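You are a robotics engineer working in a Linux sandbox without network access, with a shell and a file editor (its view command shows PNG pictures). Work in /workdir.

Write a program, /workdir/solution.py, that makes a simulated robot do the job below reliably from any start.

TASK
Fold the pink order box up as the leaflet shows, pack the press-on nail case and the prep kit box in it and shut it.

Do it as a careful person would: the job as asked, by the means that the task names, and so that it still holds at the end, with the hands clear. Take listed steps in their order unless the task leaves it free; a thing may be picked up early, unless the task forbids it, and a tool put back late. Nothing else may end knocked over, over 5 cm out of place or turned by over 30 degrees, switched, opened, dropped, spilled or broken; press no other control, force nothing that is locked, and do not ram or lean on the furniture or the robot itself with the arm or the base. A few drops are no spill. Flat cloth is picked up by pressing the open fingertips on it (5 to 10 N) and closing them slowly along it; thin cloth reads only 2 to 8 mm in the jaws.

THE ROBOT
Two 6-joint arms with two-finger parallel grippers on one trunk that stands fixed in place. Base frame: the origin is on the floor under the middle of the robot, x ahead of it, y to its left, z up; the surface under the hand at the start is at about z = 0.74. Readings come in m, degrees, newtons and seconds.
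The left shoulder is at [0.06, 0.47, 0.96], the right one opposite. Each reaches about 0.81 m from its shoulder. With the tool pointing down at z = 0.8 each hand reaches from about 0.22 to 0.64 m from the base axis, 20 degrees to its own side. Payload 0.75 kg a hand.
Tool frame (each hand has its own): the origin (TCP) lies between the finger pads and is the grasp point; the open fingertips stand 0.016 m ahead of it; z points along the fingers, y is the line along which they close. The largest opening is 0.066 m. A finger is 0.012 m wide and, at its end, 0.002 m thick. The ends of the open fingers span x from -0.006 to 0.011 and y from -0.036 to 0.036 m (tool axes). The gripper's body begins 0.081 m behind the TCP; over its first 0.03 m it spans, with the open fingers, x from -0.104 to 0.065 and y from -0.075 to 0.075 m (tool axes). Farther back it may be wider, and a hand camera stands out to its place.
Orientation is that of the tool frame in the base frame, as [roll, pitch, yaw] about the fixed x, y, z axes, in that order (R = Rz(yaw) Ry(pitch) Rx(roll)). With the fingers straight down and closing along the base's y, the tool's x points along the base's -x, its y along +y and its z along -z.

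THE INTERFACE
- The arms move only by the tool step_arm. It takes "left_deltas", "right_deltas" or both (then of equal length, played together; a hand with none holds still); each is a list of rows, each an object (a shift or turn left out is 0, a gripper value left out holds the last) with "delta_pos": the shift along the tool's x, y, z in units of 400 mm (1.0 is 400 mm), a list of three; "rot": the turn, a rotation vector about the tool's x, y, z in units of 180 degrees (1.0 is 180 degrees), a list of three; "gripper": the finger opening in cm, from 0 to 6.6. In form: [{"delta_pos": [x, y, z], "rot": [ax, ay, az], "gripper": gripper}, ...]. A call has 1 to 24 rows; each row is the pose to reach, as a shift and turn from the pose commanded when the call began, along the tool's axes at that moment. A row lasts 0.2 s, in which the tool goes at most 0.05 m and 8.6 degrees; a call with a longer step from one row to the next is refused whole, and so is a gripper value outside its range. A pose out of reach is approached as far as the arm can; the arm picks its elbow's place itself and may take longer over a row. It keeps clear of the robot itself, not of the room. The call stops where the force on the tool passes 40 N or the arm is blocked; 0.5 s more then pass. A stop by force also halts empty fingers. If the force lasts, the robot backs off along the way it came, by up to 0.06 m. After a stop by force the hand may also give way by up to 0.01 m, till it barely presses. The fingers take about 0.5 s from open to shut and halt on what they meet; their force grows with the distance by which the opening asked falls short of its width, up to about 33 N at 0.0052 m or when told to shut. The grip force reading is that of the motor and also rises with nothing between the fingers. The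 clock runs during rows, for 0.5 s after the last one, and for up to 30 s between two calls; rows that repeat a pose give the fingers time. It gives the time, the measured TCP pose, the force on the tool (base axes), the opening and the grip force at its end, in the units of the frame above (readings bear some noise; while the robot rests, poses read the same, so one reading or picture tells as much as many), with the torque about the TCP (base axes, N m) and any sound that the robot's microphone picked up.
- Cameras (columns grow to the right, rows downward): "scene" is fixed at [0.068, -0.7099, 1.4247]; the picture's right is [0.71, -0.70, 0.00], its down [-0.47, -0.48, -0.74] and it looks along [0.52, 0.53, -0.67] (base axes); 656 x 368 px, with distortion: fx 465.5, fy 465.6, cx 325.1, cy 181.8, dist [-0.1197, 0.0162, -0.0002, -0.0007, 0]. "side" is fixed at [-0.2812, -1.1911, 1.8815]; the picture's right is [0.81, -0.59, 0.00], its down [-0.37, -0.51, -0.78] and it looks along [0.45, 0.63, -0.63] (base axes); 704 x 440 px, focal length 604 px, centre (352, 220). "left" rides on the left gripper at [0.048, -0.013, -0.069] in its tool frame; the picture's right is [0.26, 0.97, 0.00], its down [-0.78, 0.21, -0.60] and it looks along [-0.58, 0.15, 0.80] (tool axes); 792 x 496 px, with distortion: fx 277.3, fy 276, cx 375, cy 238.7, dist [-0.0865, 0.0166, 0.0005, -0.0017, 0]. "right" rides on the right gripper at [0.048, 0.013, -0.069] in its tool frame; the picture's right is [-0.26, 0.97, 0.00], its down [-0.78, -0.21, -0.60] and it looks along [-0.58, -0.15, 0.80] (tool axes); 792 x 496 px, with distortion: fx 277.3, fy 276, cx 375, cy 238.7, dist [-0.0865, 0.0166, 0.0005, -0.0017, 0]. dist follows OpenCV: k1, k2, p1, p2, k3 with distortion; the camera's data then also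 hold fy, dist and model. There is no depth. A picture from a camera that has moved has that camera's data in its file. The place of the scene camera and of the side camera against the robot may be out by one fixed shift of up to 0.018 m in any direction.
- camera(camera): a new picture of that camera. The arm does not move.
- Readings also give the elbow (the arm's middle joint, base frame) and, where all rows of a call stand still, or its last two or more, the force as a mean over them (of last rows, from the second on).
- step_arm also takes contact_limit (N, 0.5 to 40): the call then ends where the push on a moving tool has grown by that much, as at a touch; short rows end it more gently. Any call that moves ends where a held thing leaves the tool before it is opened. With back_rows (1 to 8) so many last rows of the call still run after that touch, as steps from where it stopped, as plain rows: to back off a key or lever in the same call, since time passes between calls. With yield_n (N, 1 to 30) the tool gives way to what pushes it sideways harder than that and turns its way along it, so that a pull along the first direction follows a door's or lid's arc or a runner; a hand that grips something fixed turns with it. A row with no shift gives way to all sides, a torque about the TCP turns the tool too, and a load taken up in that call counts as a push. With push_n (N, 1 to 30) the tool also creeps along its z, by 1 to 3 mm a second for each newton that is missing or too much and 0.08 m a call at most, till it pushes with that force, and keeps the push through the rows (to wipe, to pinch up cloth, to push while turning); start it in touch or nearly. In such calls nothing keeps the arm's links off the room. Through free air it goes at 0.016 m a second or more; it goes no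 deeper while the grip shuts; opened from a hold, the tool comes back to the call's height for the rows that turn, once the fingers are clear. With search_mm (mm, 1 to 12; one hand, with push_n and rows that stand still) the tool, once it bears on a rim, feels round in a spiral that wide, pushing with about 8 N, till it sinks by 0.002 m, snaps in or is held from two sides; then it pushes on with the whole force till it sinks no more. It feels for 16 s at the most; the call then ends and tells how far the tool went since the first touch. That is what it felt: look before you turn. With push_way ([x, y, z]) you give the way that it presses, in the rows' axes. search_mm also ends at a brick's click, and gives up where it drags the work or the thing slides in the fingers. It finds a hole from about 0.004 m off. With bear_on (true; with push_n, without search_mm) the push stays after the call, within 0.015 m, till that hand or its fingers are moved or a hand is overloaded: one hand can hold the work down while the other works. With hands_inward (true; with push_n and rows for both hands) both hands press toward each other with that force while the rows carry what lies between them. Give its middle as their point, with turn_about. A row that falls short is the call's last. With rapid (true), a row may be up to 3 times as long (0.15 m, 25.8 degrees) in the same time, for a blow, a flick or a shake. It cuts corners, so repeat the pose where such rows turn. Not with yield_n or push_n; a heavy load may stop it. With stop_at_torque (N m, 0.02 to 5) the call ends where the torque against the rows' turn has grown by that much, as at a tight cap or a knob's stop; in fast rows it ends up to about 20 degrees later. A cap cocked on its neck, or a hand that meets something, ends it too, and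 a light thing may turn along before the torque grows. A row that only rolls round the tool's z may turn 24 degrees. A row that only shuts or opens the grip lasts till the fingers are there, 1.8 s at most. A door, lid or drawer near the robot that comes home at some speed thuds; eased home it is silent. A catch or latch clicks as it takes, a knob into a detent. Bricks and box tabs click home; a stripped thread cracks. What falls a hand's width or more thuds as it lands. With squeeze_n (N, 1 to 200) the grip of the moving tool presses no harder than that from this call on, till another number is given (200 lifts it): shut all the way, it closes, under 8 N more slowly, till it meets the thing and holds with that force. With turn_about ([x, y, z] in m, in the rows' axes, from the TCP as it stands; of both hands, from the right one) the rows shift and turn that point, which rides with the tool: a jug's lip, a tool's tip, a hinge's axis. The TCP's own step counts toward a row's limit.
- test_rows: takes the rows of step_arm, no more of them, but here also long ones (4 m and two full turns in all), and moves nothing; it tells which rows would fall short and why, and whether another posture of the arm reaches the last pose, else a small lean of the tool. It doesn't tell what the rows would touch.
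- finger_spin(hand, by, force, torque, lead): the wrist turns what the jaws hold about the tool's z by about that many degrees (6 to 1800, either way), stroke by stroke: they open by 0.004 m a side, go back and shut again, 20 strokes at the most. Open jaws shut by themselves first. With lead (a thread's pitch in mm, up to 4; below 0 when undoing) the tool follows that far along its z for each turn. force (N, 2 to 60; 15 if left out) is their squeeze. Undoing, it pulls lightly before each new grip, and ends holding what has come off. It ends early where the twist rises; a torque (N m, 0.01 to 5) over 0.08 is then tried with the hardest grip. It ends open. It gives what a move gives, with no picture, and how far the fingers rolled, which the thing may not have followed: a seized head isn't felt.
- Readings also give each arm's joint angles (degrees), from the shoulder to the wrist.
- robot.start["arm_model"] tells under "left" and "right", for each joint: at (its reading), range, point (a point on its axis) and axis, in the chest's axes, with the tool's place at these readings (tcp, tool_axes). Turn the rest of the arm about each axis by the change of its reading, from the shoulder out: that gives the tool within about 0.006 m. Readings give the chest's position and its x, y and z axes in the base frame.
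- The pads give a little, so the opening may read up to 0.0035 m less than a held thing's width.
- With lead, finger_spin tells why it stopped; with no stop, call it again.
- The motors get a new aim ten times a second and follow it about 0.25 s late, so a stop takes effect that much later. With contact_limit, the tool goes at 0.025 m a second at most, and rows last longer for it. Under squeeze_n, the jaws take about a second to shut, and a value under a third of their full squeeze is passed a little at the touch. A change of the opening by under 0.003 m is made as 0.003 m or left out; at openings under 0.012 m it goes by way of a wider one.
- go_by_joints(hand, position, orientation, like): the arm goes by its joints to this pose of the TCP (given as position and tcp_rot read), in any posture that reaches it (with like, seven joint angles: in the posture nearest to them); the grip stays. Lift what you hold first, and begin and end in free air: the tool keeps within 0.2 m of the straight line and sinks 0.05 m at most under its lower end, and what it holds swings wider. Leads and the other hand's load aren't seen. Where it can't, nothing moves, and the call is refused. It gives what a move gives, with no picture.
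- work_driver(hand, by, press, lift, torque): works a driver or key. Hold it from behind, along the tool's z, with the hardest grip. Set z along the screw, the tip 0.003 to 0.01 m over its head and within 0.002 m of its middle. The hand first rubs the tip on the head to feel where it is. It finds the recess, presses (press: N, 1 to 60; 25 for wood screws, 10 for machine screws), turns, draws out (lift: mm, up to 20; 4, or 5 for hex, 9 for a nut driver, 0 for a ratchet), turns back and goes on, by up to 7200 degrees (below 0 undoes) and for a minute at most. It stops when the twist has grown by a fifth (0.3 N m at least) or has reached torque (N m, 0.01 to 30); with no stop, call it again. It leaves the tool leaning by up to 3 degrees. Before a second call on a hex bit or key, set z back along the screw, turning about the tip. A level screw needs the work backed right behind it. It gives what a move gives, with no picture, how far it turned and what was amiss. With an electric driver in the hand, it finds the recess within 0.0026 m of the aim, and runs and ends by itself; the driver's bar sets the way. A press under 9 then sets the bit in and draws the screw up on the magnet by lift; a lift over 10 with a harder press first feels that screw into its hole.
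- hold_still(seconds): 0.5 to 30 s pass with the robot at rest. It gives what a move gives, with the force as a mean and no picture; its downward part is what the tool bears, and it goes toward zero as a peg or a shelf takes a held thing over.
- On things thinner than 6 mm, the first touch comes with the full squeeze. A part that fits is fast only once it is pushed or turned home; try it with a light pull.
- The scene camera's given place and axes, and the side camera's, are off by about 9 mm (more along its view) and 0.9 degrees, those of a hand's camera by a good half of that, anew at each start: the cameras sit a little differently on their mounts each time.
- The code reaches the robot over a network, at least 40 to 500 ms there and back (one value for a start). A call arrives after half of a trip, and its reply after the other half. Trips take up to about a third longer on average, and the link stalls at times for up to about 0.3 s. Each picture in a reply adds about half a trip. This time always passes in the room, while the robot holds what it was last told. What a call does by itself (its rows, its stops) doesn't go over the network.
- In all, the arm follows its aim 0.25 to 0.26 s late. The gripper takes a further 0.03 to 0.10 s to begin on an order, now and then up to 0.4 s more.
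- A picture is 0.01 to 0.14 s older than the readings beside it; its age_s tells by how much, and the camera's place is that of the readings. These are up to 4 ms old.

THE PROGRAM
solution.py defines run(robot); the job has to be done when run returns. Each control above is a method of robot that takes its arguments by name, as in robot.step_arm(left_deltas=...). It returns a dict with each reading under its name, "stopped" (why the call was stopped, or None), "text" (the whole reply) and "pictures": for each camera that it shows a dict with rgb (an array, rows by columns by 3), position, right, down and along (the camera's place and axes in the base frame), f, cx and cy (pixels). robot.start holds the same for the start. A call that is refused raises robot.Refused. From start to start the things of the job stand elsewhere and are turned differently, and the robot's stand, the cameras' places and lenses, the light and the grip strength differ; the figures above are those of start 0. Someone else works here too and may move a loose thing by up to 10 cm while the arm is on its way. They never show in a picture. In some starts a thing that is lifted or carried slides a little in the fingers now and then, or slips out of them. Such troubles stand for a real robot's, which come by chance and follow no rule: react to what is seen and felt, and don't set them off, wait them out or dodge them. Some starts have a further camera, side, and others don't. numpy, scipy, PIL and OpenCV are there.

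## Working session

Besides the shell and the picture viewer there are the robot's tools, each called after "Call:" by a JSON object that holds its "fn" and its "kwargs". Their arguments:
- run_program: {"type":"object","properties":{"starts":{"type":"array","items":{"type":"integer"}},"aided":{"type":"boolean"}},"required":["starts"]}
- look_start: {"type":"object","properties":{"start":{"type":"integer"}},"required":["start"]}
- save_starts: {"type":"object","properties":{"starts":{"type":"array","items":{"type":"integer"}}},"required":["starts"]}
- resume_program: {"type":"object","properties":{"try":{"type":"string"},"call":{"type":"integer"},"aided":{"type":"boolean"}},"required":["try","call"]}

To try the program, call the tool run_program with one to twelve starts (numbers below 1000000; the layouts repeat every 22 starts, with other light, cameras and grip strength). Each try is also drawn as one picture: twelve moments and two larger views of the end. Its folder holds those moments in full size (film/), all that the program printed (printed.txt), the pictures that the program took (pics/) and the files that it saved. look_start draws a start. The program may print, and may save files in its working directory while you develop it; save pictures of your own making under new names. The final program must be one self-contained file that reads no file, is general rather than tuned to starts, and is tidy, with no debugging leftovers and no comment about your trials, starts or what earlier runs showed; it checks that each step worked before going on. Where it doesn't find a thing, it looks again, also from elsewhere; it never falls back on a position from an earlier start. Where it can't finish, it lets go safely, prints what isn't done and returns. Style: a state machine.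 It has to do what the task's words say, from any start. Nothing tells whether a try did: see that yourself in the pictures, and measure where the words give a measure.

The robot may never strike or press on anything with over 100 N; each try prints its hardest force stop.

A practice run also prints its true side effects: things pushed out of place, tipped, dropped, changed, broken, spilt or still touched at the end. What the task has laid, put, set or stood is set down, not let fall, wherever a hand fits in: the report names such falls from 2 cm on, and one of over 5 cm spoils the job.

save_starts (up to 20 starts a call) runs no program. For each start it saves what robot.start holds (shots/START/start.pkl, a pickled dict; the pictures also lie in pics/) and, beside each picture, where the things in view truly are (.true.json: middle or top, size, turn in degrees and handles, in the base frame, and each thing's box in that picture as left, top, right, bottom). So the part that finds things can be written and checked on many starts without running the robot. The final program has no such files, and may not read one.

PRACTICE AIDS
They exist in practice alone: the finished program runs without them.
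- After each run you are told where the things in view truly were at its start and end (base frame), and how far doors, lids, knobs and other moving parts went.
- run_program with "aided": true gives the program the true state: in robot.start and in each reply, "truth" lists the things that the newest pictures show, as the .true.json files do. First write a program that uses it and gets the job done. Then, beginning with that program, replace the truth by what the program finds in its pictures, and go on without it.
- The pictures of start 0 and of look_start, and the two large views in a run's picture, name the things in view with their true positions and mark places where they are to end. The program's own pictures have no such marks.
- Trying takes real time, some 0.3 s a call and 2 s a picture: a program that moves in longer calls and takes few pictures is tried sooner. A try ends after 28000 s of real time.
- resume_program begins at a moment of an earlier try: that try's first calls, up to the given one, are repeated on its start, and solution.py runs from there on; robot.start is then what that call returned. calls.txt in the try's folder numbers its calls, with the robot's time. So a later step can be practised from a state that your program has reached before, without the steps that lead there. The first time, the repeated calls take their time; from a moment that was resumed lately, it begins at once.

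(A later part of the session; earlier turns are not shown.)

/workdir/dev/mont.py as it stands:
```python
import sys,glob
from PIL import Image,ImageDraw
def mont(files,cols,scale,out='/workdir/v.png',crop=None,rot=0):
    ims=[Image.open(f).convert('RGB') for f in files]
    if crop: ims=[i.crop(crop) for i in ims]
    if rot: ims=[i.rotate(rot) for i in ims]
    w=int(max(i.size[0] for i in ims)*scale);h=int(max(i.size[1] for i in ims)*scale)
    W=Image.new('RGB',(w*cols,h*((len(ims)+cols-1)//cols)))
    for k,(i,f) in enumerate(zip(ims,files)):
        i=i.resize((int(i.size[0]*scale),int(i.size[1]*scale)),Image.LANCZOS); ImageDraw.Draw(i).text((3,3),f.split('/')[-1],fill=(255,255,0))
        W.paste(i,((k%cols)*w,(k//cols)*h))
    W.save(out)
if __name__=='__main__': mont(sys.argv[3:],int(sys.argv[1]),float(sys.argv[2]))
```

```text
truly, at the end (base frame, m): pink order box middle [0.31, -0.11, 0.741], turned 180.0 degrees; press-on nail case middle [0.313, -0.093, 0.751], turned 180.0 degrees; pink order box inside top [0.31, -0.112, 0.743], turned 180.0 degrees; pink order box wall top middle [0.31, -0.046, 0.799], turned to 86.0 degrees (shut 90.0, open 0.0); pink order box front wall middle [0.31, -0.043, 0.77], turned to 89.5 degrees (shut 90.0, open 0.0); pink order box lid flap middle [0.31, -0.055, 0.776], turned to 88.2 degrees (shut 90.0, open 0.0); pink order box back wall middle [0.309, -0.178, 0.77], turned to 87.7 degrees (shut 90.0, open 0.0); pink order box inner wall middle [0.31, -0.05, 0.771], turned to 93.3 degrees (shut 90.0, open 0.0); pink order box left front ear middle [0.367, -0.047, 0.77], turned to 89.6 degrees (shut 90.0, open 0.0); pink order box right front ear middle [0.253, -0.046, 0.77], turned to 89.6 degrees (shut 90.0, open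 0.0); pink order box left back ear middle [0.367, -0.174, 0.77], turned to 89.5 degrees (shut 90.0, open 0.0); pink order box right back ear middle [0.252, -0.173, 0.77], turned to 89.5 degrees (shut 90.0, open 0.0); pink order box lid middle [0.31, -0.117, 0.799], turned to 91.5 degrees (shut 90.0, open 0.0); order board middle [0.326, 0.152, 0.743], turned -91.0 degrees; pink order box left lid wing middle [0.39, -0.114, 0.778], turned to 93.5 degrees (shut 90.0, open 0.0); pink order box right lid wing middle [0.229, -0.113, 0.778], turned to 93.3 degrees (shut 90.0, open 0.0)
truly, parts that move: pink order box right back ear turns from 90 (shut) to 0 (open) degrees: 0 at the start, -46.8 to 149.5 on the way, 89.5 at the end; pink order box right side turns from 90 (shut) to 0 (open) degrees: -0 at the start, -0 to 151.4 on the way, 89.9 at the end; pink order box right lid wing turns from 90 (shut) to 0 (open) degrees: 0 at the start, 0 to 157.9 on the way, 93.3 at the end; pink order box back wall turns from 90 (shut) to 0 (open) degrees: -0 at the start, -1.6 to 90.5 on the way, 87.7 at the end; pink order box lid turns from 90 (shut) to 0 (open) degrees: -0 at the start, -0.5 to 91.5 on the way, 91.5 at the end; pink order box right front ear turns from 90 (shut) to 0 (open) degrees: -0 at the start, -46.9 to 150.1 on the way, 89.6 at the end; pink order box lid flap turns from 90 (shut) to 0 (open) degrees: -0 at the start, -0.9 to 108 on the way, 88.2 at the end; pink order box front wall turns from 90 (shut) to 0 (open) degrees: -0 at the start, -0.8 to 90.4 on the way, 89.5 at the end
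Setback while trying to fold the back wall up and crease the flap: the right hand holds 0.0 mm
The box is folded, packed and shut.

start 892434: the program ran to its end; ended at 1188 s after 416 calls; force stops 0; side effects: none; picture: runs/077_start892434/film.png
truly, at the start (base frame, m): pink order box middle [0.35, -0.142, 0.741], turned -89.0 degrees; press-on nail case middle [0.287, 0.14, 0.754], turned -87.0 degrees; pink order box inside top [0.352, -0.142, 0.743], turned -89.0 degrees; prep kit box middle [0.361, 0.14, 0.754], turned -95.0 degrees; order board middle [0.325, 0.14, 0.743], turned -90.0 degrees; pink order box left side middle [0.349, -0.027, 0.741], turned to -0.0 degrees (shut 90.0, open 0.0); pink order box left front ear middle [0.257, -0.028, 0.741], turned to -0.0 degrees (shut 90.0, open 0.0); pink order box left back ear middle [0.442, -0.026, 0.741], turned to 0.0 degrees (shut 90.0, open 0.0); pink order box right side middle [0.352, -0.257, 0.741], turned to -0.0 degrees (shut 90.0, open 0.0); pink order box right back ear middle [0.444, -0.256, 0.741], turned to 0.0 degrees (shut 90.0, open 0.0); pink order box right front ear middle [0.259, -0.258, 0.741], turned to -0.0 degrees (shut 90.0, open 0.0); pink order box back wall middle [0.446, -0.141, 0.741], turned to -0.0 degrees (shut 90.0, open 0.0); pink order box front wall middle [0.255, -0.143, 0.741], turned to -0.0 degrees (shut 90.0, open 0.0); pink order box wall top middle [0.223, -0.143, 0.741], turned to -0.0 degrees (shut 90.0, open 0.0); pink order box inner wall middle [0.192, -0.144, 0.741], turned to -0.0 degrees (shut 90.0, open 0.0); pink order box right lid wing middle [0.54, -0.243, 0.741], turned to 0.0 degrees (shut 90.0, open 0.0)
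truly, at the end (base frame, m): pink order box middle [0.304, -0.109, 0.741], turned -179.0 degrees; press-on nail case middle [0.306, -0.093, 0.751], turned -179.0 degrees; pink order box inside top [0.304, -0.11, 0.743], turned -179.0 degrees; prep kit box middle [0.31, -0.146, 0.751], turned -179.0 degrees; pink order box wall top middle [0.303, -0.045, 0.799], turned to 87.2 degrees (shut 90.0, open 0.0); pink order box front wall middle [0.303, -0.042, 0.77], turned to 89.5 degrees (shut 90.0, open 0.0); pink order box back wall middle [0.304, -0.176, 0.77], turned to 87.8 degrees (shut 90.0, open 0.0); pink order box lid flap middle [0.303, -0.053, 0.776], turned to 88.0 degrees (shut 90.0, open 0.0); pink order box inner wall middle [0.303, -0.049, 0.771], turned to 92.1 degrees (shut 90.0, open 0.0); pink order box left front ear middle [0.36, -0.044, 0.77], turned to 89.6 degrees (shut 90.0, open 0.0); pink order box right front ear middle [0.246, -0.046, 0.77], turned to 89.6 degrees (shut 90.0, open 0.0); pink order box left back ear middle [0.361, -0.171, 0.77], turned to 89.5 degrees (shut 90.0, open 0.0); pink order box right back ear middle [0.247, -0.173, 0.77], turned to 89.5 degrees (shut 90.0, open 0.0); pink order box lid middle [0.304, -0.116, 0.799], turned to 91.7 degrees (shut 90.0, open 0.0); order board middle [0.326, 0.153, 0.743], turned -90.0 degrees; pink order box left lid wing middle [0.384, -0.111, 0.778], turned to 93.0 degrees (shut 90.0, open 0.0)
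truly, parts that move: pink order box left side turns from 90 (shut) to 0 (open) degrees: -0 at the start, -0 to 152.6 on the way, 90 at the end; pink order box left front ear turns from 90 (shut) to 0 (open) degrees: -0 at the start, -51 to 145.6 on the way, 89.6 at the end; pink order box left back ear turns from 90 (shut) to 0 (open) degrees: 0 at the start, -50.9 to 146.2 on the way, 89.5 at the end; pink order box right side turns from 90 (shut) to 0 (open) degrees: -0 at the start, -0 to 149.9 on the way, 90 at the end; pink order box right back ear turns from 90 (shut) to 0 (open) degrees: 0 at the start, -41.1 to 148.5 on the way, 89.5 at the end; pink order box right front ear turns from 90 (shut) to 0 (open) degrees: -0 at the start, -41.2 to 149.4 on the way, 89.6 at the end; pink order box back wall turns from 90 (shut) to 0 (open) degrees: -0 at the start, -1.5 to 90.5 on the way, 87.8 at the end; pink order box front wall turns from 90 (shut) to 0 (open) degrees: -0 at the start, -0.4 to 90.4 on the way, 89.5 at the end
Setback while trying to fold the sides up: the card's edge slipped off the fingertip
The box is folded, packed and shut.

start 643550: the program ran to its end; ended at 1157 s after 418 calls; force stops 0; side effects: none; picture: runs/077_start643550/film.png
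truly, at the start (base frame, m): pink order box middle [0.369, -0.259, 0.741], turned -84.0 degrees; press-on nail case middle [0.287, 0.04, 0.754], turned -87.0 degrees; pink order box inside top [0.371, -0.259, 0.743], turned -84.0 degrees; prep kit box middle [0.361, 0.04, 0.754], turned -95.0 degrees; order board middle [0.325, 0.04, 0.743], turned -90.0 degrees; pink order box right side middle [0.382, -0.374, 0.741], turned to -0.0 degrees (shut 90.0, open 0.0); pink order box right front ear middle [0.29, -0.383, 0.741], turned to -0.0 degrees (shut 90.0, open 0.0); pink order box right back ear middle [0.474, -0.364, 0.741], turned to 0.0 degrees (shut 90.0, open 0.0); pink order box left side middle [0.357, -0.145, 0.741], turned to -0.0 degrees (shut 90.0, open 0.0); pink order box front wall middle [0.275, -0.269, 0.741], turned to -0.0 degrees (shut 90.0, open 0.0); pink order box left back ear middle [0.449, -0.135, 0.741], turned to 0.0 degrees (shut 90.0, open 0.0); pink order box back wall middle [0.464, -0.249, 0.741], turned to -0.0 degrees (shut 90.0, open 0.0); pink order box wall top middle [0.243, -0.273, 0.741], turned to -0.0 degrees (shut 90.0, open 0.0); pink order box left front ear middle [0.265, -0.155, 0.741], turned to -0.0 degrees (shut 90.0, open 0.0); pink order box inner wall middle [0.212, -0.276, 0.741], turned to -0.0 degrees (shut 90.0, open 0.0); pink order box right lid wing middle [0.568, -0.341, 0.741], turned to 0.0 degrees (shut 90.0, open 0.0)
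truly, at the end (base frame, m): pink order box middle [0.313, -0.115, 0.741], turned -180.0 degrees; press-on nail case middle [0.317, -0.099, 0.751], turned -179.0 degrees; pink order box inside top [0.313, -0.117, 0.743], turned -180.0 degrees; prep kit box middle [0.318, -0.151, 0.751], turned -178.0 degrees; pink order box wall top middle [0.312, -0.052, 0.799], turned to 87.7 degrees (shut 90.0, open 0.0); pink order box front wall middle [0.312, -0.048, 0.77], turned to 89.5 degrees (shut 90.0, open 0.0); order board middle [0.33, 0.063, 0.743], turned -90.0 degrees; pink order box back wall middle [0.313, -0.183, 0.77], turned to 87.8 degrees (shut 90.0, open 0.0); pink order box lid flap middle [0.312, -0.06, 0.776], turned to 88.1 degrees (shut 90.0, open 0.0); pink order box inner wall middle [0.312, -0.056, 0.771], turned to 91.6 degrees (shut 90.0, open 0.0); pink order box left front ear middle [0.37, -0.052, 0.77], turned to 89.6 degrees (shut 90.0, open 0.0); pink order box right front ear middle [0.255, -0.052, 0.77], turned to 89.6 degrees (shut 90.0, open 0.0); pink order box right back ear middle [0.256, -0.179, 0.77], turned to 89.5 degrees (shut 90.0, open 0.0); pink order box left back ear middle [0.37, -0.178, 0.77], turned to 89.5 degrees (shut 90.0, open 0.0); pink order box lid middle [0.313, -0.122, 0.799], turned to 91.6 degrees (shut 90.0, open 0.0); pink order box right lid wing middle [0.232, -0.12, 0.778], turned to 94.0 degrees (shut 90.0, open 0.0)
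truly, parts that move: pink order box right side turns from 90 (shut) to 0 (open) degrees: -0 at the start, -0 to 152.6 on the way, 90.1 at the end; pink order box right front ear turns from 90 (shut) to 0 (open) degrees: -0 at the start, -51 to 149.7 on the way, 89.6 at the end; pink order box right back ear turns from 90 (shut) to 0 (open) degrees: 0 at the start, -50.9 to 148.9 on the way, 89.5 at the end; pink order box left side turns from 90 (shut) to 0 (open) degrees: -0 at the start, -0 to 152.3 on the way, 89.9 at the end; pink order box front wall turns from 90 (shut) to 0 (open) degrees: -0 at the start, -0.6 to 90.4 on the way, 89.5 at the end; pink order box left back ear turns from 90 (shut) to 0 (open) degrees: 0 at the start, -50.3 to 145.5 on the way, 89.5 at the end; pink order box back wall turns from 90 (shut) to 0 (open) degrees: -0 at the start, -1.5 to 90.5 on the way, 87.8 at the end; pink order box wall top turns from 90 (shut) to 0 (open) degrees: -0 at the start, -0.1 to 98 on the way, 87.7 at the end
Setback while trying to fold the sides up: the card's edge slipped off the fingertip
Setback while trying to fold the sides up: the card's edge slipped off the fingertip
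The box is folded, packed and shut.

start 184869: the program ran to its end; ended at 1129 s after 404 calls; force stops 0; side effects: none; picture: runs/077_start184869/film.png
truly, at the start (base frame, m): pink order box middle [0.338, -0.107, 0.741], turned -92.0 degrees; press-on nail case middle [0.287, 0.19, 0.754], turned -87.0 degrees; pink order box inside top [0.34, -0.107, 0.743], turned -92.0 degrees; prep kit box middle [0.361, 0.19, 0.754], turned -95.0 degrees; pink order box back wall middle [0.434, -0.11, 0.741], turned to -0.0 degrees (shut 90.0, open 0.0); pink order box right back ear middle [0.427, -0.225, 0.741], turned to 0.0 degrees (shut 90.0, open 0.0); pink order box lid middle [0.524, -0.113, 0.741], turned to -0.0 degrees (shut 90.0, open 0.0); pink order box left back ear middle [0.434, 0.005, 0.741], turned to 0.0 degrees (shut 90.0, open 0.0); pink order box right side middle [0.335, -0.222, 0.741], turned to -0.0 degrees (shut 90.0, open 0.0); pink order box left side middle [0.342, 0.008, 0.741], turned to -0.0 degrees (shut 90.0, open 0.0); order board middle [0.325, 0.19, 0.743], turned -90.0 degrees; pink order box right lid wing middle [0.523, -0.216, 0.741], turned to 0.0 degrees (shut 90.0, open 0.0); pink order box front wall middle [0.243, -0.104, 0.741], turned to -0.0 degrees (shut 90.0, open 0.0); pink order box left lid wing middle [0.53, -0.01, 0.741], turned to 0.0 degrees (shut 90.0, open 0.0); pink order box right front ear middle [0.242, -0.219, 0.741], turned to -0.0 degrees (shut 90.0, open 0.0); pink order box wall top middle [0.211, -0.103, 0.741], turned to -0.0 degrees (shut 90.0, open 0.0)
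truly, at the end (base frame, m): pink order box middle [0.306, -0.107, 0.741], turned -180.0 degrees; press-on nail case middle [0.309, -0.089, 0.751], turned -179.0 degrees; pink order box inside top [0.306, -0.109, 0.743], turned -180.0 degrees; prep kit box middle [0.311, -0.145, 0.751], turned -179.0 degrees; pink order box wall top middle [0.306, -0.044, 0.799], turned to 89.9 degrees (shut 90.0, open 0.0); pink order box back wall middle [0.306, -0.175, 0.77], turned to 87.8 degrees (shut 90.0, open 0.0); pink order box front wall middle [0.306, -0.041, 0.77], turned to 89.6 degrees (shut 90.0, open 0.0); pink order box lid flap middle [0.306, -0.052, 0.776], turned to 86.9 degrees (shut 90.0, open 0.0); pink order box inner wall middle [0.306, -0.047, 0.77], turned to 90.6 degrees (shut 90.0, open 0.0); pink order box left front ear middle [0.363, -0.044, 0.77], turned to 89.6 degrees (shut 90.0, open 0.0); pink order box left back ear middle [0.363, -0.171, 0.77], turned to 89.5 degrees (shut 90.0, open 0.0); pink order box right back ear middle [0.249, -0.171, 0.77], turned to 89.5 degrees (shut 90.0, open 0.0); pink order box right front ear middle [0.248, -0.044, 0.77], turned to 89.6 degrees (shut 90.0, open 0.0); pink order box lid middle [0.306, -0.115, 0.799], turned to 91.7 degrees (shut 90.0, open 0.0); pink order box left lid wing middle [0.386, -0.111, 0.778], turned to 94.9 degrees (shut 90.0, open 0.0); pink order box right lid wing middle [0.226, -0.112, 0.778], turned to 95.3 degrees (shut 90.0, open 0.0)
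truly, parts that move: pink order box back wall turns from 90 (shut) to 0 (open) degrees: -0 at the start, -1.4 to 90.5 on the way, 87.8 at the end; pink order box right back ear turns from 90 (shut) to 0 (open) degrees: 0 at the start, -42 to 148.6 on the way, 89.5 at the end; pink order box lid turns from 90 (shut) to 0 (open) degrees: -0 at the start, -0.2 to 91.7 on the way, 91.7 at the end; pink order box left back ear turns from 90 (shut) to 0 (open) degrees: 0 at the start, -53 to 146.7 on the way, 89.5 at the end; pink order box right side turns from 90 (shut) to 0 (open) degrees: -0 at the start, -0 to 150.2 on the way, 90 at the end; pink order box left side turns from 90 (shut) to 0 (open) degrees: -0 at the start, -0 to 153.2 on the way, 90 at the end; pink order box right lid wing turns from 90 (shut) to 0 (open) degrees: 0 at the start, 0 to 159.8 on the way, 95.3 at the end; pink order box front wall turns from 90 (shut) to 0 (open) degrees: -0 at the start, -0.3 to 90.4 on the way, 89.6 at the end
Setback while trying to fold the sides up: the card's edge slipped off the fingertip
The box is folded, packed and shut.

start 192867: the program ran to its end; ended at 1255 s after 426 calls; force stops 0; side effects: none; picture: runs/077_start192867/film.png
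truly, at the start (base frame, m): pink order box middle [0.29, -0.211, 0.741], turned -95.0 degrees; press-on nail case middle [0.285, 0.096, 0.754], turned -86.0 degrees; pink order box inside top [0.292, -0.212, 0.743], turned -95.0 degrees; prep kit box middle [0.359, 0.098, 0.754], turned -94.0 degrees; pink order box back wall middle [0.385, -0.219, 0.741], turned to -0.0 degrees (shut 90.0, open 0.0); pink order box right back ear middle [0.373, -0.334, 0.741], turned to 0.0 degrees (shut 90.0, open 0.0); order board middle [0.323, 0.097, 0.743], turned -89.0 degrees; pink order box right side middle [0.281, -0.326, 0.741], turned to -0.0 degrees (shut 90.0, open 0.0); pink order box right lid wing middle [0.469, -0.329, 0.741], turned to 0.0 degrees (shut 90.0, open 0.0); pink order box lid middle [0.475, -0.226, 0.741], turned to -0.0 degrees (shut 90.0, open 0.0); pink order box left back ear middle [0.391, -0.104, 0.741], turned to 0.0 degrees (shut 90.0, open 0.0); pink order box left side middle [0.299, -0.097, 0.741], turned to -0.0 degrees (shut 90.0, open 0.0); pink order box left lid wing middle [0.486, -0.124, 0.741], turned to 0.0 degrees (shut 90.0, open 0.0); pink order box right front ear middle [0.188, -0.319, 0.741], turned to -0.0 degrees (shut 90.0, open 0.0); pink order box lid flap middle [0.56, -0.233, 0.741], turned to -0.0 degrees (shut 90.0, open 0.0); pink order box front wall middle [0.195, -0.204, 0.741], turned to -0.0 degrees (shut 90.0, open 0.0)
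truly, at the end (base frame, m): pink order box middle [0.309, -0.114, 0.741], turned 180.0 degrees; press-on nail case middle [0.311, -0.096, 0.751], turned 180.0 degrees; pink order box inside top [0.309, -0.116, 0.743], turned 180.0 degrees; prep kit box middle [0.312, -0.149, 0.751], turned -180.0 degrees; pink order box wall top middle [0.309, -0.051, 0.798], turned to 90.7 degrees (shut 90.0, open 0.0); pink order box front wall middle [0.309, -0.048, 0.77], turned to 89.5 degrees (shut 90.0, open 0.0); pink order box lid flap middle [0.309, -0.059, 0.776], turned to 87.1 degrees (shut 90.0, open 0.0); pink order box back wall middle [0.309, -0.182, 0.77], turned to 87.7 degrees (shut 90.0, open 0.0); pink order box inner wall middle [0.309, -0.054, 0.77], turned to 89.5 degrees (shut 90.0, open 0.0); pink order box left front ear middle [0.367, -0.051, 0.77], turned to 89.6 degrees (shut 90.0, open 0.0); pink order box right front ear middle [0.252, -0.051, 0.77], turned to 89.6 degrees (shut 90.0, open 0.0); order board middle [0.322, 0.108, 0.743], turned -88.0 degrees; pink order box right back ear middle [0.252, -0.178, 0.77], turned to 89.5 degrees (shut 90.0, open 0.0); pink order box left back ear middle [0.366, -0.178, 0.77], turned to 89.5 degrees (shut 90.0, open 0.0); pink order box lid middle [0.309, -0.122, 0.799], turned to 91.7 degrees (shut 90.0, open 0.0); pink order box right lid wing middle [0.227, -0.118, 0.778], turned to 91.0 degrees (shut 90.0, open 0.0)
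truly, parts that move: pink order box back wall turns from 90 (shut) to 0 (open) degrees: -0 at the start, -2 to 90.5 on the way, 87.7 at the end; pink order box right back ear turns from 90 (shut) to 0 (open) degrees: 0 at the start, -45.8 to 148.6 on the way, 89.5 at the end; pink order box right side turns from 90 (shut) to 0 (open) degrees: -0 at the start, -0 to 151.2 on the way, 90 at the end; pink order box right lid wing turns from 90 (shut) to 0 (open) degrees: 0 at the start, 0 to 152.7 on the way, 91 at the end; pink order box lid turns from 90 (shut) to 0 (open) degrees: -0 at the start, -0.3 to 91.7 on the way, 91.7 at the end; pink order box left back ear turns from 90 (shut) to 0 (open) degrees: 0 at the start, -50.3 to 145.3 on the way, 89.5 at the end; pink order box left side turns from 90 (shut) to 0 (open) degrees: -0 at the start, -0 to 152.4 on the way, 89.8 at the end; pink order box left lid wing turns from 90 (shut) to 0 (open) degrees: 0 at the start, 0 to 157 on the way, 93.2 at the end
Setback while trying to find the blank: the blank is not seen by both hands
Setback while trying to fold the sides up: the card's edge slipped off the fingertip
The box is folded, packed and shut.

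start 4757: the program ran to its end; ended at 1177 s after 420 calls; force stops 0; side effects: none; picture: runs/077_start4757/film.png
truly, at the start (base frame, m): pink order box middle [0.335, -0.162, 0.741], turned -85.0 degrees; press-on nail case middle [0.287, 0.14, 0.754], turned -87.0 degrees; pink order box inside top [0.337, -0.161, 0.743], turned -85.0 degrees; prep kit box middle [0.361, 0.14, 0.754], turned -95.0 degrees; order board middle [0.325, 0.14, 0.743], turned -90.0 degrees; pink order box right back ear middle [0.438, -0.268, 0.741], turned to 0.0 degrees (shut 90.0, open 0.0); pink order box back wall middle [0.43, -0.153, 0.741], turned to -0.0 degrees (shut 90.0, open 0.0); pink order box right side middle [0.346, -0.276, 0.741], turned to -0.0 degrees (shut 90.0, open 0.0); pink order box right lid wing middle [0.532, -0.247, 0.741], turned to 0.0 degrees (shut 90.0, open 0.0); pink order box lid middle [0.52, -0.145, 0.741], turned to -0.0 degrees (shut 90.0, open 0.0); pink order box right front ear middle [0.253, -0.284, 0.741], turned to -0.0 degrees (shut 90.0, open 0.0); pink order box left side middle [0.325, -0.047, 0.741], turned to -0.0 degrees (shut 90.0, open 0.0); pink order box front wall middle [0.24, -0.17, 0.741], turned to -0.0 degrees (shut 90.0, open 0.0); pink order box left back ear middle [0.417, -0.039, 0.741], turned to 0.0 degrees (shut 90.0, open 0.0); pink order box wall top middle [0.209, -0.173, 0.741], turned to -0.0 degrees (shut 90.0, open 0.0); pink order box left front ear middle [0.233, -0.055, 0.741], turned to -0.0 degrees (shut 90.0, open 0.0)
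truly, at the end (base frame, m): pink order box middle [0.301, -0.109, 0.741], turned 180.0 degrees; press-on nail case middle [0.304, -0.094, 0.751], turned -179.0 degrees; pink order box inside top [0.301, -0.11, 0.743], turned 180.0 degrees; prep kit box middle [0.307, -0.148, 0.751], turned -180.0 degrees; pink order box wall top middle [0.301, -0.045, 0.799], turned to 88.0 degrees (shut 90.0, open 0.0); pink order box front wall middle [0.301, -0.042, 0.77], turned to 89.5 degrees (shut 90.0, open 0.0); pink order box lid flap middle [0.301, -0.053, 0.775], turned to 87.6 degrees (shut 90.0, open 0.0); pink order box inner wall middle [0.301, -0.049, 0.771], turned to 91.3 degrees (shut 90.0, open 0.0); pink order box back wall middle [0.301, -0.176, 0.77], turned to 87.8 degrees (shut 90.0, open 0.0); pink order box right front ear middle [0.244, -0.045, 0.77], turned to 89.6 degrees (shut 90.0, open 0.0); pink order box left front ear middle [0.358, -0.045, 0.77], turned to 89.6 degrees (shut 90.0, open 0.0); pink order box left back ear middle [0.358, -0.172, 0.77], turned to 89.5 degrees (shut 90.0, open 0.0); pink order box right back ear middle [0.244, -0.172, 0.77], turned to 89.5 degrees (shut 90.0, open 0.0); pink order box lid middle [0.301, -0.116, 0.799], turned to 92.1 degrees (shut 90.0, open 0.0); order board middle [0.327, 0.151, 0.743], turned -89.0 degrees; pink order box left lid wing middle [0.381, -0.113, 0.778], turned to 95.0 degrees (shut 90.0, open 0.0)
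truly, parts that move: pink order box right back ear turns from 90 (shut) to 0 (open) degrees: 0 at the start, -55.9 to 149.3 on the way, 89.5 at the end; pink order box back wall turns from 90 (shut) to 0 (open) degrees: -0 at the start, -1.8 to 90.5 on the way, 87.8 at the end; pink order box right side turns from 90 (shut) to 0 (open) degrees: -0 at the start, -0 to 154 on the way, 90.2 at the end; pink order box right lid wing turns from 90 (shut) to 0 (open) degrees: 0 at the start, 0 to 157.6 on the way, 93.9 at the end; pink order box lid turns from 90 (shut) to 0 (open) degrees: -0 at the start, -0.2 to 92.1 on the way, 92.1 at the end; pink order box right front ear turns from 90 (shut) to 0 (open) degrees: -0 at the start, -55.9 to 149.2 on the way, 89.6 at the end; pink order box left side turns from 90 (shut) to 0 (open) degrees: -0 at the start, -0 to 151.7 on the way, 90 at the end; pink order box front wall turns from 90 (shut) to 0 (open) degrees: -0 at the start, -1.2 to 90.5 on the way, 89.5 at the end
Setback while trying to fold the sides up: the card's edge slipped off the fingertip
Setback while trying to fold the sides up: the card's edge slipped off the fingertip
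The box is folded, packed and shut.

start 9857: the program ran to its end; ended at 1270 s after 424 calls; force stops 0; side effects: none; picture: runs/077_start9857/film.png
truly, at the start (base frame, m): pink order box middle [0.36, -0.262, 0.741], turned -93.0 degrees; press-on nail case middle [0.287, 0.04, 0.754], turned -87.0 degrees; pink order box inside top [0.361, -0.262, 0.743], turned -93.0 degrees; prep kit box middle [0.361, 0.04, 0.754], turned -95.0 degrees; order board middle [0.325, 0.04, 0.743], turned -90.0 degrees; pink order box right side middle [0.353, -0.377, 0.741], turned to -0.0 degrees (shut 90.0, open 0.0); pink order box right back ear middle [0.446, -0.382, 0.741], turned to 0.0 degrees (shut 90.0, open 0.0); pink order box left front ear middle [0.274, -0.141, 0.741], turned to -0.0 degrees (shut 90.0, open 0.0); pink order box left side middle [0.366, -0.147, 0.741], turned to -0.0 degrees (shut 90.0, open 0.0); pink order box right front ear middle [0.261, -0.371, 0.741], turned to -0.0 degrees (shut 90.0, open 0.0); pink order box back wall middle [0.455, -0.267, 0.741], turned to -0.0 degrees (shut 90.0, open 0.0); pink order box right lid wing middle [0.542, -0.375, 0.741], turned to 0.0 degrees (shut 90.0, open 0.0); pink order box front wall middle [0.265, -0.256, 0.741], turned to -0.0 degrees (shut 90.0, open 0.0); pink order box left back ear middle [0.459, -0.152, 0.741], turned to 0.0 degrees (shut 90.0, open 0.0); pink order box lid middle [0.545, -0.272, 0.741], turned to -0.0 degrees (shut 90.0, open 0.0); pink order box wall top middle [0.233, -0.254, 0.741], turned to -0.0 degrees (shut 90.0, open 0.0)
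truly, at the end (base frame, m): pink order box middle [0.304, -0.112, 0.741], turned 180.0 degrees; press-on nail case middle [0.306, -0.092, 0.751], turned 179.0 degrees; pink order box inside top [0.304, -0.114, 0.743], turned 180.0 degrees; prep kit box middle [0.309, -0.148, 0.751], turned 180.0 degrees; pink order box wall top middle [0.304, -0.049, 0.799], turned to 88.2 degrees (shut 90.0, open 0.0); order board middle [0.325, 0.065, 0.743], turned -91.0 degrees; pink order box front wall middle [0.304, -0.046, 0.77], turned to 89.5 degrees (shut 90.0, open 0.0); pink order box back wall middle [0.304, -0.18, 0.77], turned to 87.7 degrees (shut 90.0, open 0.0); pink order box lid flap middle [0.304, -0.057, 0.776], turned to 87.6 degrees (shut 90.0, open 0.0); pink order box inner wall middle [0.304, -0.052, 0.771], turned to 91.6 degrees (shut 90.0, open 0.0); pink order box left front ear middle [0.361, -0.049, 0.77], turned to 89.6 degrees (shut 90.0, open 0.0); pink order box right front ear middle [0.247, -0.049, 0.77], turned to 89.6 degrees (shut 90.0, open 0.0); pink order box right back ear middle [0.247, -0.176, 0.77], turned to 89.5 degrees (shut 90.0, open 0.0); pink order box left back ear middle [0.361, -0.176, 0.77], turned to 89.5 degrees (shut 90.0, open 0.0); pink order box lid middle [0.304, -0.12, 0.799], turned to 91.7 degrees (shut 90.0, open 0.0); pink order box right lid wing middle [0.222, -0.116, 0.778], turned to 91.9 degrees (shut 90.0, open 0.0)
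truly, parts that move: pink order box right side turns from 90 (shut) to 0 (open) degrees: -0 at the start, -0 to 151.9 on the way, 90 at the end; pink order box right back ear turns from 90 (shut) to 0 (open) degrees: 0 at the start, -48.6 to 148.7 on the way, 89.5 at the end; pink order box left front ear turns from 90 (shut) to 0 (open) degrees: -0 at the start, -50 to 145.9 on the way, 89.6 at the end; pink order box left side turns from 90 (shut) to 0 (open) degrees: -0 at the start, -0 to 152.3 on the way, 89.9 at the end; pink order box right front ear turns from 90 (shut) to 0 (open) degrees: -0 at the start, -48.7 to 149.8 on the way, 89.6 at the end; pink order box back wall turns from 90 (shut) to 0 (open) degrees: -0 at the start, -1.3 to 90.5 on the way, 87.7 at the end; pink order box right lid wing turns from 90 (shut) to 0 (open) degrees: 0 at the start, 0 to 157 on the way, 91.9 at the end; pink order box front wall turns from 90 (shut) to 0 (open) degrees: -0 at the start, -1.7 to 90.4 on the way, 89.5 at the end
Setback while trying to pack the nail case and the prep kit box: stopped in row 7 (left hand): the held thing left the tool; the commanded pose is now the measured one
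The box is folded, packed and shut.
```

View /workdir/runs/077_start893125/film.png

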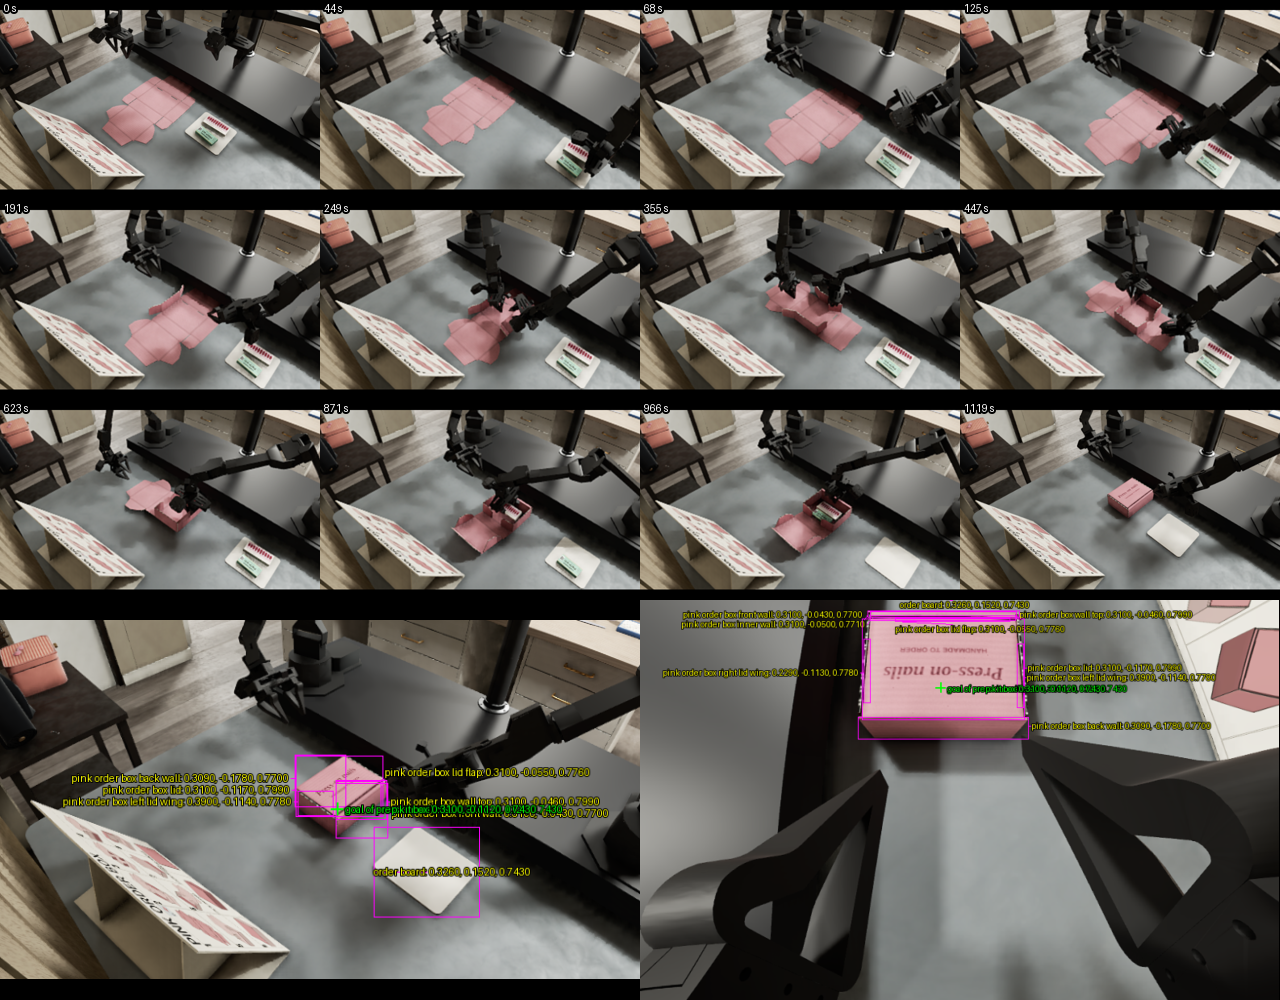

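```bash
cd /workdir; ls runs/077_start893125 runs/077_start893125/film; ls runs/077_start893125/pics | grep png | tr '\n' ' '; echo; ls runs/077_start9857/pics | grep png | tr '\n' ' '; grep -n -i "held\|stop" runs/077_start9857/calls.txt | head; tail -3 runs/077_start9857/calls.txt
```

```text
runs/077_start893125:
calls.txt
film
film.png
pics
printed.txt
solution.py

runs/077_start893125/film:
00_0s.png
01_44s.png
02_68s.png
03_125s.png
04_191s.png
05_249s.png
06_355s.png
07_447s.png
08_623s.png
09_871s.png
10_966s.png
11_1119s.png
000_left.png 000_right.png 000_scene.png 000_side.png 004_left.png 005_right.png 009_left.png 010_right.png 014_left.png 015_left.png 018_left.png 027_left.png 039_left.png 040_right.png 044_left.png 045_right.png 048_left.png 049_right.png 053_left.png 054_right.png 058_left.png 059_right.png 084_left.png 085_right.png 105_left.png 106_right.png 117_left.png 118_right.png 149_left.png 150_right.png 181_left.png 182_right.png 203_left.png 204_right.png 234_left.png 235_right.png 246_left.png 247_right.png 264_left.png 265_right.png 291_left.png 292_right.png 302_left.png 303_right.png 319_left.png 320_right.png 336_left.png 337_right.png 342_left.png 344_left.png 355_left.png 356_right.png 360_left.png 362_left.png 364_left.png 375_left.png 376_right.png 380_left.png 382_left.png 395_left.png 396_right.png 430_left.png 431_right.png 440_left.png 441_right.png 445_left.png 451_left.png 455_left.png 456_right.png 
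000_left.png 000_right.png 000_scene.png 000_side.png 004_left.png 005_right.png 009_left.png 010_right.png 014_left.png 015_left.png 018_left.png 028_left.png 042_left.png 043_right.png 051_left.png 052_right.png 057_left.png 058_right.png 061_left.png 062_right.png 066_left.png 067_right.png 071_left.png 072_right.png 096_left.png 097_right.png 116_left.png 117_right.png 128_left.png 129_right.png 160_left.png 161_right.png 191_left.png 193_right.png 213_left.png 214_right.png 244_left.png 245_right.png 256_left.png 257_right.png 283_left.png 284_right.png 294_left.png 295_right.png 311_left.png 312_right.png 328_left.png 329_right.png 334_left.png 336_left.png 348_left.png 349_right.png 353_left.png 355_left.png 357_left.png 359_left.png 362_left.png 364_left.png 374_left.png 375_right.png 379_left.png 382_left.png 384_left.png 394_left.png 395_right.png 399_left.png 401_left.png 414_left.png 415_right.png 449_left.png 450_right.png 459_left.png 460_right.png 464_left.png 471_left.png 475_left.png 476_right.png 422 1268.6 s step_arm
423 1269.0 s camera
424 1269.5 s camera
```

```bash
cd /workdir/dev; P=../runs/077_start9857/pics; python3 mont.py 3 0.5 $P/336_left.png $P/348_left.png $P/359_left.png $P/364_left.png $P/401_left.png $P/476_right.png
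```

```text
(no output)
```

View /workdir/v.png

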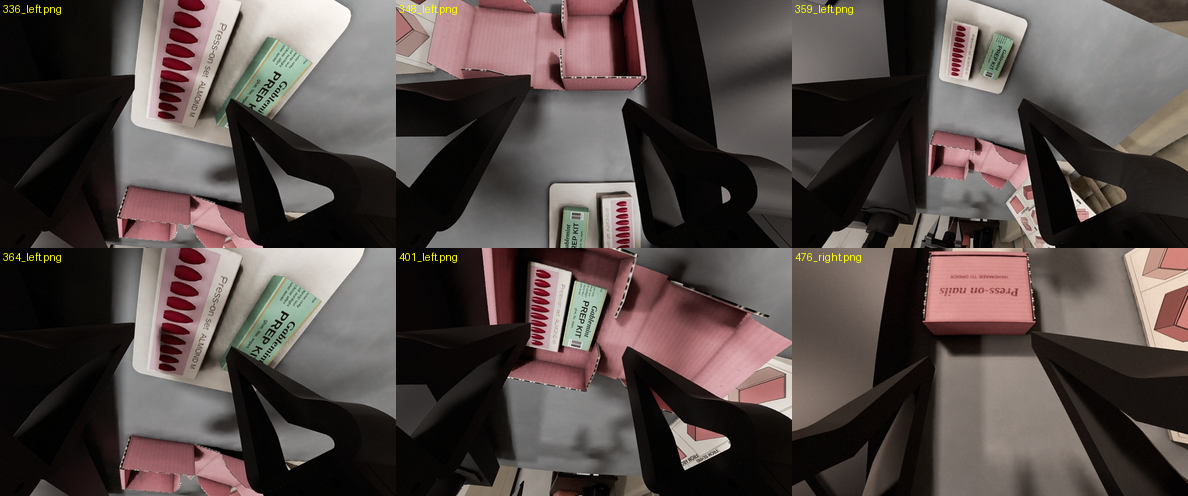

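Call:
{"fn": "run_program", "kwargs": {"starts": [304174,312879,241328,242227,419312,454410,288964,779647,979492,904373]}}

```text
start 304174: the program ran to its end; ended at 1183 s after 411 calls; force stops 0; side effects: none; picture: runs/078_start304174/film.png
truly, at the start (base frame, m): pink order box middle [0.389, -0.212, 0.741], turned -97.0 degrees; press-on nail case middle [0.337, 0.09, 0.754], turned -87.0 degrees; pink order box inside top [0.391, -0.212, 0.743], turned -97.0 degrees; prep kit box middle [0.411, 0.09, 0.754], turned -95.0 degrees; order board middle [0.375, 0.09, 0.743], turned -90.0 degrees; pink order box right back ear middle [0.467, -0.337, 0.741], turned to 0.0 degrees (shut 90.0, open 0.0); pink order box right side middle [0.375, -0.326, 0.741], turned to -0.0 degrees (shut 90.0, open 0.0); pink order box back wall middle [0.483, -0.223, 0.741], turned to -0.0 degrees (shut 90.0, open 0.0); pink order box right lid wing middle [0.563, -0.337, 0.741], turned to 0.0 degrees (shut 90.0, open 0.0); pink order box right front ear middle [0.283, -0.315, 0.741], turned to -0.0 degrees (shut 90.0, open 0.0); pink order box lid middle [0.573, -0.234, 0.741], turned to -0.0 degrees (shut 90.0, open 0.0); pink order box left front ear middle [0.311, -0.087, 0.741], turned to -0.0 degrees (shut 90.0, open 0.0); pink order box front wall middle [0.294, -0.2, 0.741], turned to -0.0 degrees (shut 90.0, open 0.0); pink order box left side middle [0.403, -0.097, 0.741], turned to -0.0 degrees (shut 90.0, open 0.0); pink order box wall top middle [0.263, -0.197, 0.741], turned to -0.0 degrees (shut 90.0, open 0.0); pink order box left back ear middle [0.495, -0.109, 0.741], turned to 0.0 degrees (shut 90.0, open 0.0)
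truly, at the end (base frame, m): pink order box middle [0.312, -0.113, 0.741], turned -180.0 degrees; press-on nail case middle [0.314, -0.098, 0.751], turned -180.0 degrees; pink order box inside top [0.312, -0.114, 0.743], turned -180.0 degrees; prep kit box middle [0.315, -0.152, 0.751], turned -179.0 degrees; pink order box wall top middle [0.312, -0.049, 0.799], turned to 88.1 degrees (shut 90.0, open 0.0); pink order box back wall middle [0.312, -0.18, 0.77], turned to 87.8 degrees (shut 90.0, open 0.0); pink order box front wall middle [0.312, -0.046, 0.77], turned to 89.6 degrees (shut 90.0, open 0.0); pink order box lid flap middle [0.312, -0.057, 0.775], turned to 86.8 degrees (shut 90.0, open 0.0); pink order box inner wall middle [0.312, -0.052, 0.771], turned to 92.4 degrees (shut 90.0, open 0.0); pink order box right back ear middle [0.255, -0.176, 0.77], turned to 89.5 degrees (shut 90.0, open 0.0); pink order box left front ear middle [0.369, -0.049, 0.77], turned to 89.6 degrees (shut 90.0, open 0.0); pink order box left back ear middle [0.369, -0.176, 0.77], turned to 89.5 degrees (shut 90.0, open 0.0); pink order box right front ear middle [0.255, -0.049, 0.77], turned to 89.6 degrees (shut 90.0, open 0.0); pink order box lid middle [0.312, -0.12, 0.799], turned to 91.8 degrees (shut 90.0, open 0.0); order board middle [0.378, 0.098, 0.743], turned -90.0 degrees; pink order box right lid wing middle [0.231, -0.117, 0.778], turned to 93.4 degrees (shut 90.0, open 0.0)
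truly, parts that move: pink order box right back ear turns from 90 (shut) to 0 (open) degrees: 0 at the start, -52.6 to 149.2 on the way, 89.5 at the end; pink order box right side turns from 90 (shut) to 0 (open) degrees: -0 at the start, -0 to 153.1 on the way, 90 at the end; pink order box back wall turns from 90 (shut) to 0 (open) degrees: -0 at the start, -2 to 90.5 on the way, 87.8 at the end; pink order box right lid wing turns from 90 (shut) to 0 (open) degrees: 0 at the start, 0 to 157.4 on the way, 93.4 at the end; pink order box right front ear turns from 90 (shut) to 0 (open) degrees: -0 at the start, -52.7 to 149.4 on the way, 89.6 at the end; pink order box lid turns from 90 (shut) to 0 (open) degrees: -0 at the start, -0.5 to 91.8 on the way, 91.8 at the end; pink order box left front ear turns from 90 (shut) to 0 (open) degrees: -0 at the start, -47.6 to 145.3 on the way, 89.6 at the end; pink order box front wall turns from 90 (shut) to 0 (open) degrees: -0 at the start, -2.2 to 90.4 on the way, 89.6 at the end
The box is folded, packed and shut.

start 312879: the program ran to its end; ended at 1139 s after 397 calls; force stops 0; side effects: none; picture: runs/078_start312879/film.png
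truly, at the start (base frame, m): pink order box middle [0.412, -0.2, 0.741], turned -95.0 degrees; press-on nail case middle [0.337, 0.09, 0.754], turned -87.0 degrees; pink order box inside top [0.414, -0.2, 0.743], turned -95.0 degrees; prep kit box middle [0.411, 0.09, 0.754], turned -95.0 degrees; pink order box right back ear middle [0.495, -0.322, 0.741], turned to 0.0 degrees (shut 90.0, open 0.0); pink order box right side middle [0.403, -0.315, 0.741], turned to -0.0 degrees (shut 90.0, open 0.0); pink order box right lid wing middle [0.591, -0.318, 0.741], turned to 0.0 degrees (shut 90.0, open 0.0); pink order box back wall middle [0.507, -0.208, 0.741], turned to -0.0 degrees (shut 90.0, open 0.0); order board middle [0.375, 0.09, 0.743], turned -90.0 degrees; pink order box right front ear middle [0.31, -0.307, 0.741], turned to -0.0 degrees (shut 90.0, open 0.0); pink order box lid middle [0.597, -0.215, 0.741], turned to -0.0 degrees (shut 90.0, open 0.0); pink order box left front ear middle [0.329, -0.078, 0.741], turned to -0.0 degrees (shut 90.0, open 0.0); pink order box front wall middle [0.317, -0.192, 0.741], turned to -0.0 degrees (shut 90.0, open 0.0); pink order box left side middle [0.422, -0.085, 0.741], turned to -0.0 degrees (shut 90.0, open 0.0); pink order box wall top middle [0.285, -0.19, 0.741], turned to -0.0 degrees (shut 90.0, open 0.0); pink order box lid flap middle [0.682, -0.222, 0.741], turned to -0.0 degrees (shut 90.0, open 0.0)
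truly, at the end (base frame, m): pink order box middle [0.307, -0.116, 0.741], turned 179.0 degrees; press-on nail case middle [0.313, -0.1, 0.751], turned 179.0 degrees; pink order box inside top [0.307, -0.117, 0.743], turned 179.0 degrees; prep kit box middle [0.314, -0.153, 0.751], turned 179.0 degrees; pink order box wall top middle [0.308, -0.052, 0.799], turned to 89.7 degrees (shut 90.0, open 0.0); pink order box front wall middle [0.308, -0.049, 0.77], turned to 89.5 degrees (shut 90.0, open 0.0); pink order box lid flap middle [0.308, -0.06, 0.776], turned to 87.0 degrees (shut 90.0, open 0.0); pink order box back wall middle [0.306, -0.183, 0.77], turned to 87.8 degrees (shut 90.0, open 0.0); pink order box inner wall middle [0.308, -0.055, 0.77], turned to 90.8 degrees (shut 90.0, open 0.0); pink order box right front ear middle [0.251, -0.051, 0.77], turned to 89.6 degrees (shut 90.0, open 0.0); pink order box left front ear middle [0.365, -0.053, 0.77], turned to 89.6 degrees (shut 90.0, open 0.0); pink order box left back ear middle [0.364, -0.18, 0.77], turned to 89.5 degrees (shut 90.0, open 0.0); pink order box right back ear middle [0.249, -0.178, 0.77], turned to 89.5 degrees (shut 90.0, open 0.0); pink order box lid middle [0.307, -0.123, 0.799], turned to 91.6 degrees (shut 90.0, open 0.0); order board middle [0.38, 0.1, 0.743], turned -90.0 degrees; pink order box left lid wing middle [0.388, -0.121, 0.778], turned to 92.6 degrees (shut 90.0, open 0.0)
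truly, parts that move: pink order box right back ear turns from 90 (shut) to 0 (open) degrees: 0 at the start, -39.2 to 148.8 on the way, 89.5 at the end; pink order box right side turns from 90 (shut) to 0 (open) degrees: -0 at the start, -0 to 149.5 on the way, 89.9 at the end; pink order box right lid wing turns from 90 (shut) to 0 (open) degrees: 0 at the start, 0 to 159 on the way, 94.7 at the end; pink order box back wall turns from 90 (shut) to 0 (open) degrees: -0 at the start, -1.8 to 90.5 on the way, 87.8 at the end; pink order box right front ear turns from 90 (shut) to 0 (open) degrees: -0 at the start, -39.2 to 150.2 on the way, 89.6 at the end; pink order box lid turns from 90 (shut) to 0 (open) degrees: -0 at the start, -0.2 to 91.6 on the way, 91.6 at the end; pink order box left front ear turns from 90 (shut) to 0 (open) degrees: -0 at the start, -45.3 to 145.6 on the way, 89.6 at the end; pink order box front wall turns from 90 (shut) to 0 (open) degrees: -0 at the start, -1.5 to 90.5 on the way, 89.5 at the end
The box is folded, packed and shut.

start 241328: the program ran to its end; ended at 1106 s after 404 calls; force stops 0; side effects: none; picture: runs/078_start241328/film.png
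truly, at the start (base frame, m): pink order box middle [0.344, -0.152, 0.741], turned -89.0 degrees; press-on nail case middle [0.287, 0.14, 0.754], turned -87.0 degrees; pink order box inside top [0.346, -0.152, 0.743], turned -89.0 degrees; prep kit box middle [0.361, 0.14, 0.754], turned -95.0 degrees; pink order box right side middle [0.346, -0.267, 0.741], turned to -0.0 degrees (shut 90.0, open 0.0); pink order box back wall middle [0.439, -0.151, 0.741], turned to -0.0 degrees (shut 90.0, open 0.0); pink order box right back ear middle [0.438, -0.266, 0.741], turned to 0.0 degrees (shut 90.0, open 0.0); pink order box front wall middle [0.249, -0.154, 0.741], turned to -0.0 degrees (shut 90.0, open 0.0); pink order box right front ear middle [0.253, -0.269, 0.741], turned to -0.0 degrees (shut 90.0, open 0.0); pink order box wall top middle [0.217, -0.154, 0.741], turned to -0.0 degrees (shut 90.0, open 0.0); order board middle [0.325, 0.14, 0.743], turned -90.0 degrees; pink order box left side middle [0.342, -0.037, 0.741], turned to -0.0 degrees (shut 90.0, open 0.0); pink order box lid middle [0.529, -0.149, 0.741], turned to -0.0 degrees (shut 90.0, open 0.0); pink order box inner wall middle [0.185, -0.155, 0.741], turned to -0.0 degrees (shut 90.0, open 0.0); pink order box right lid wing middle [0.534, -0.252, 0.741], turned to 0.0 degrees (shut 90.0, open 0.0); pink order box left back ear middle [0.435, -0.036, 0.741], turned to 0.0 degrees (shut 90.0, open 0.0)
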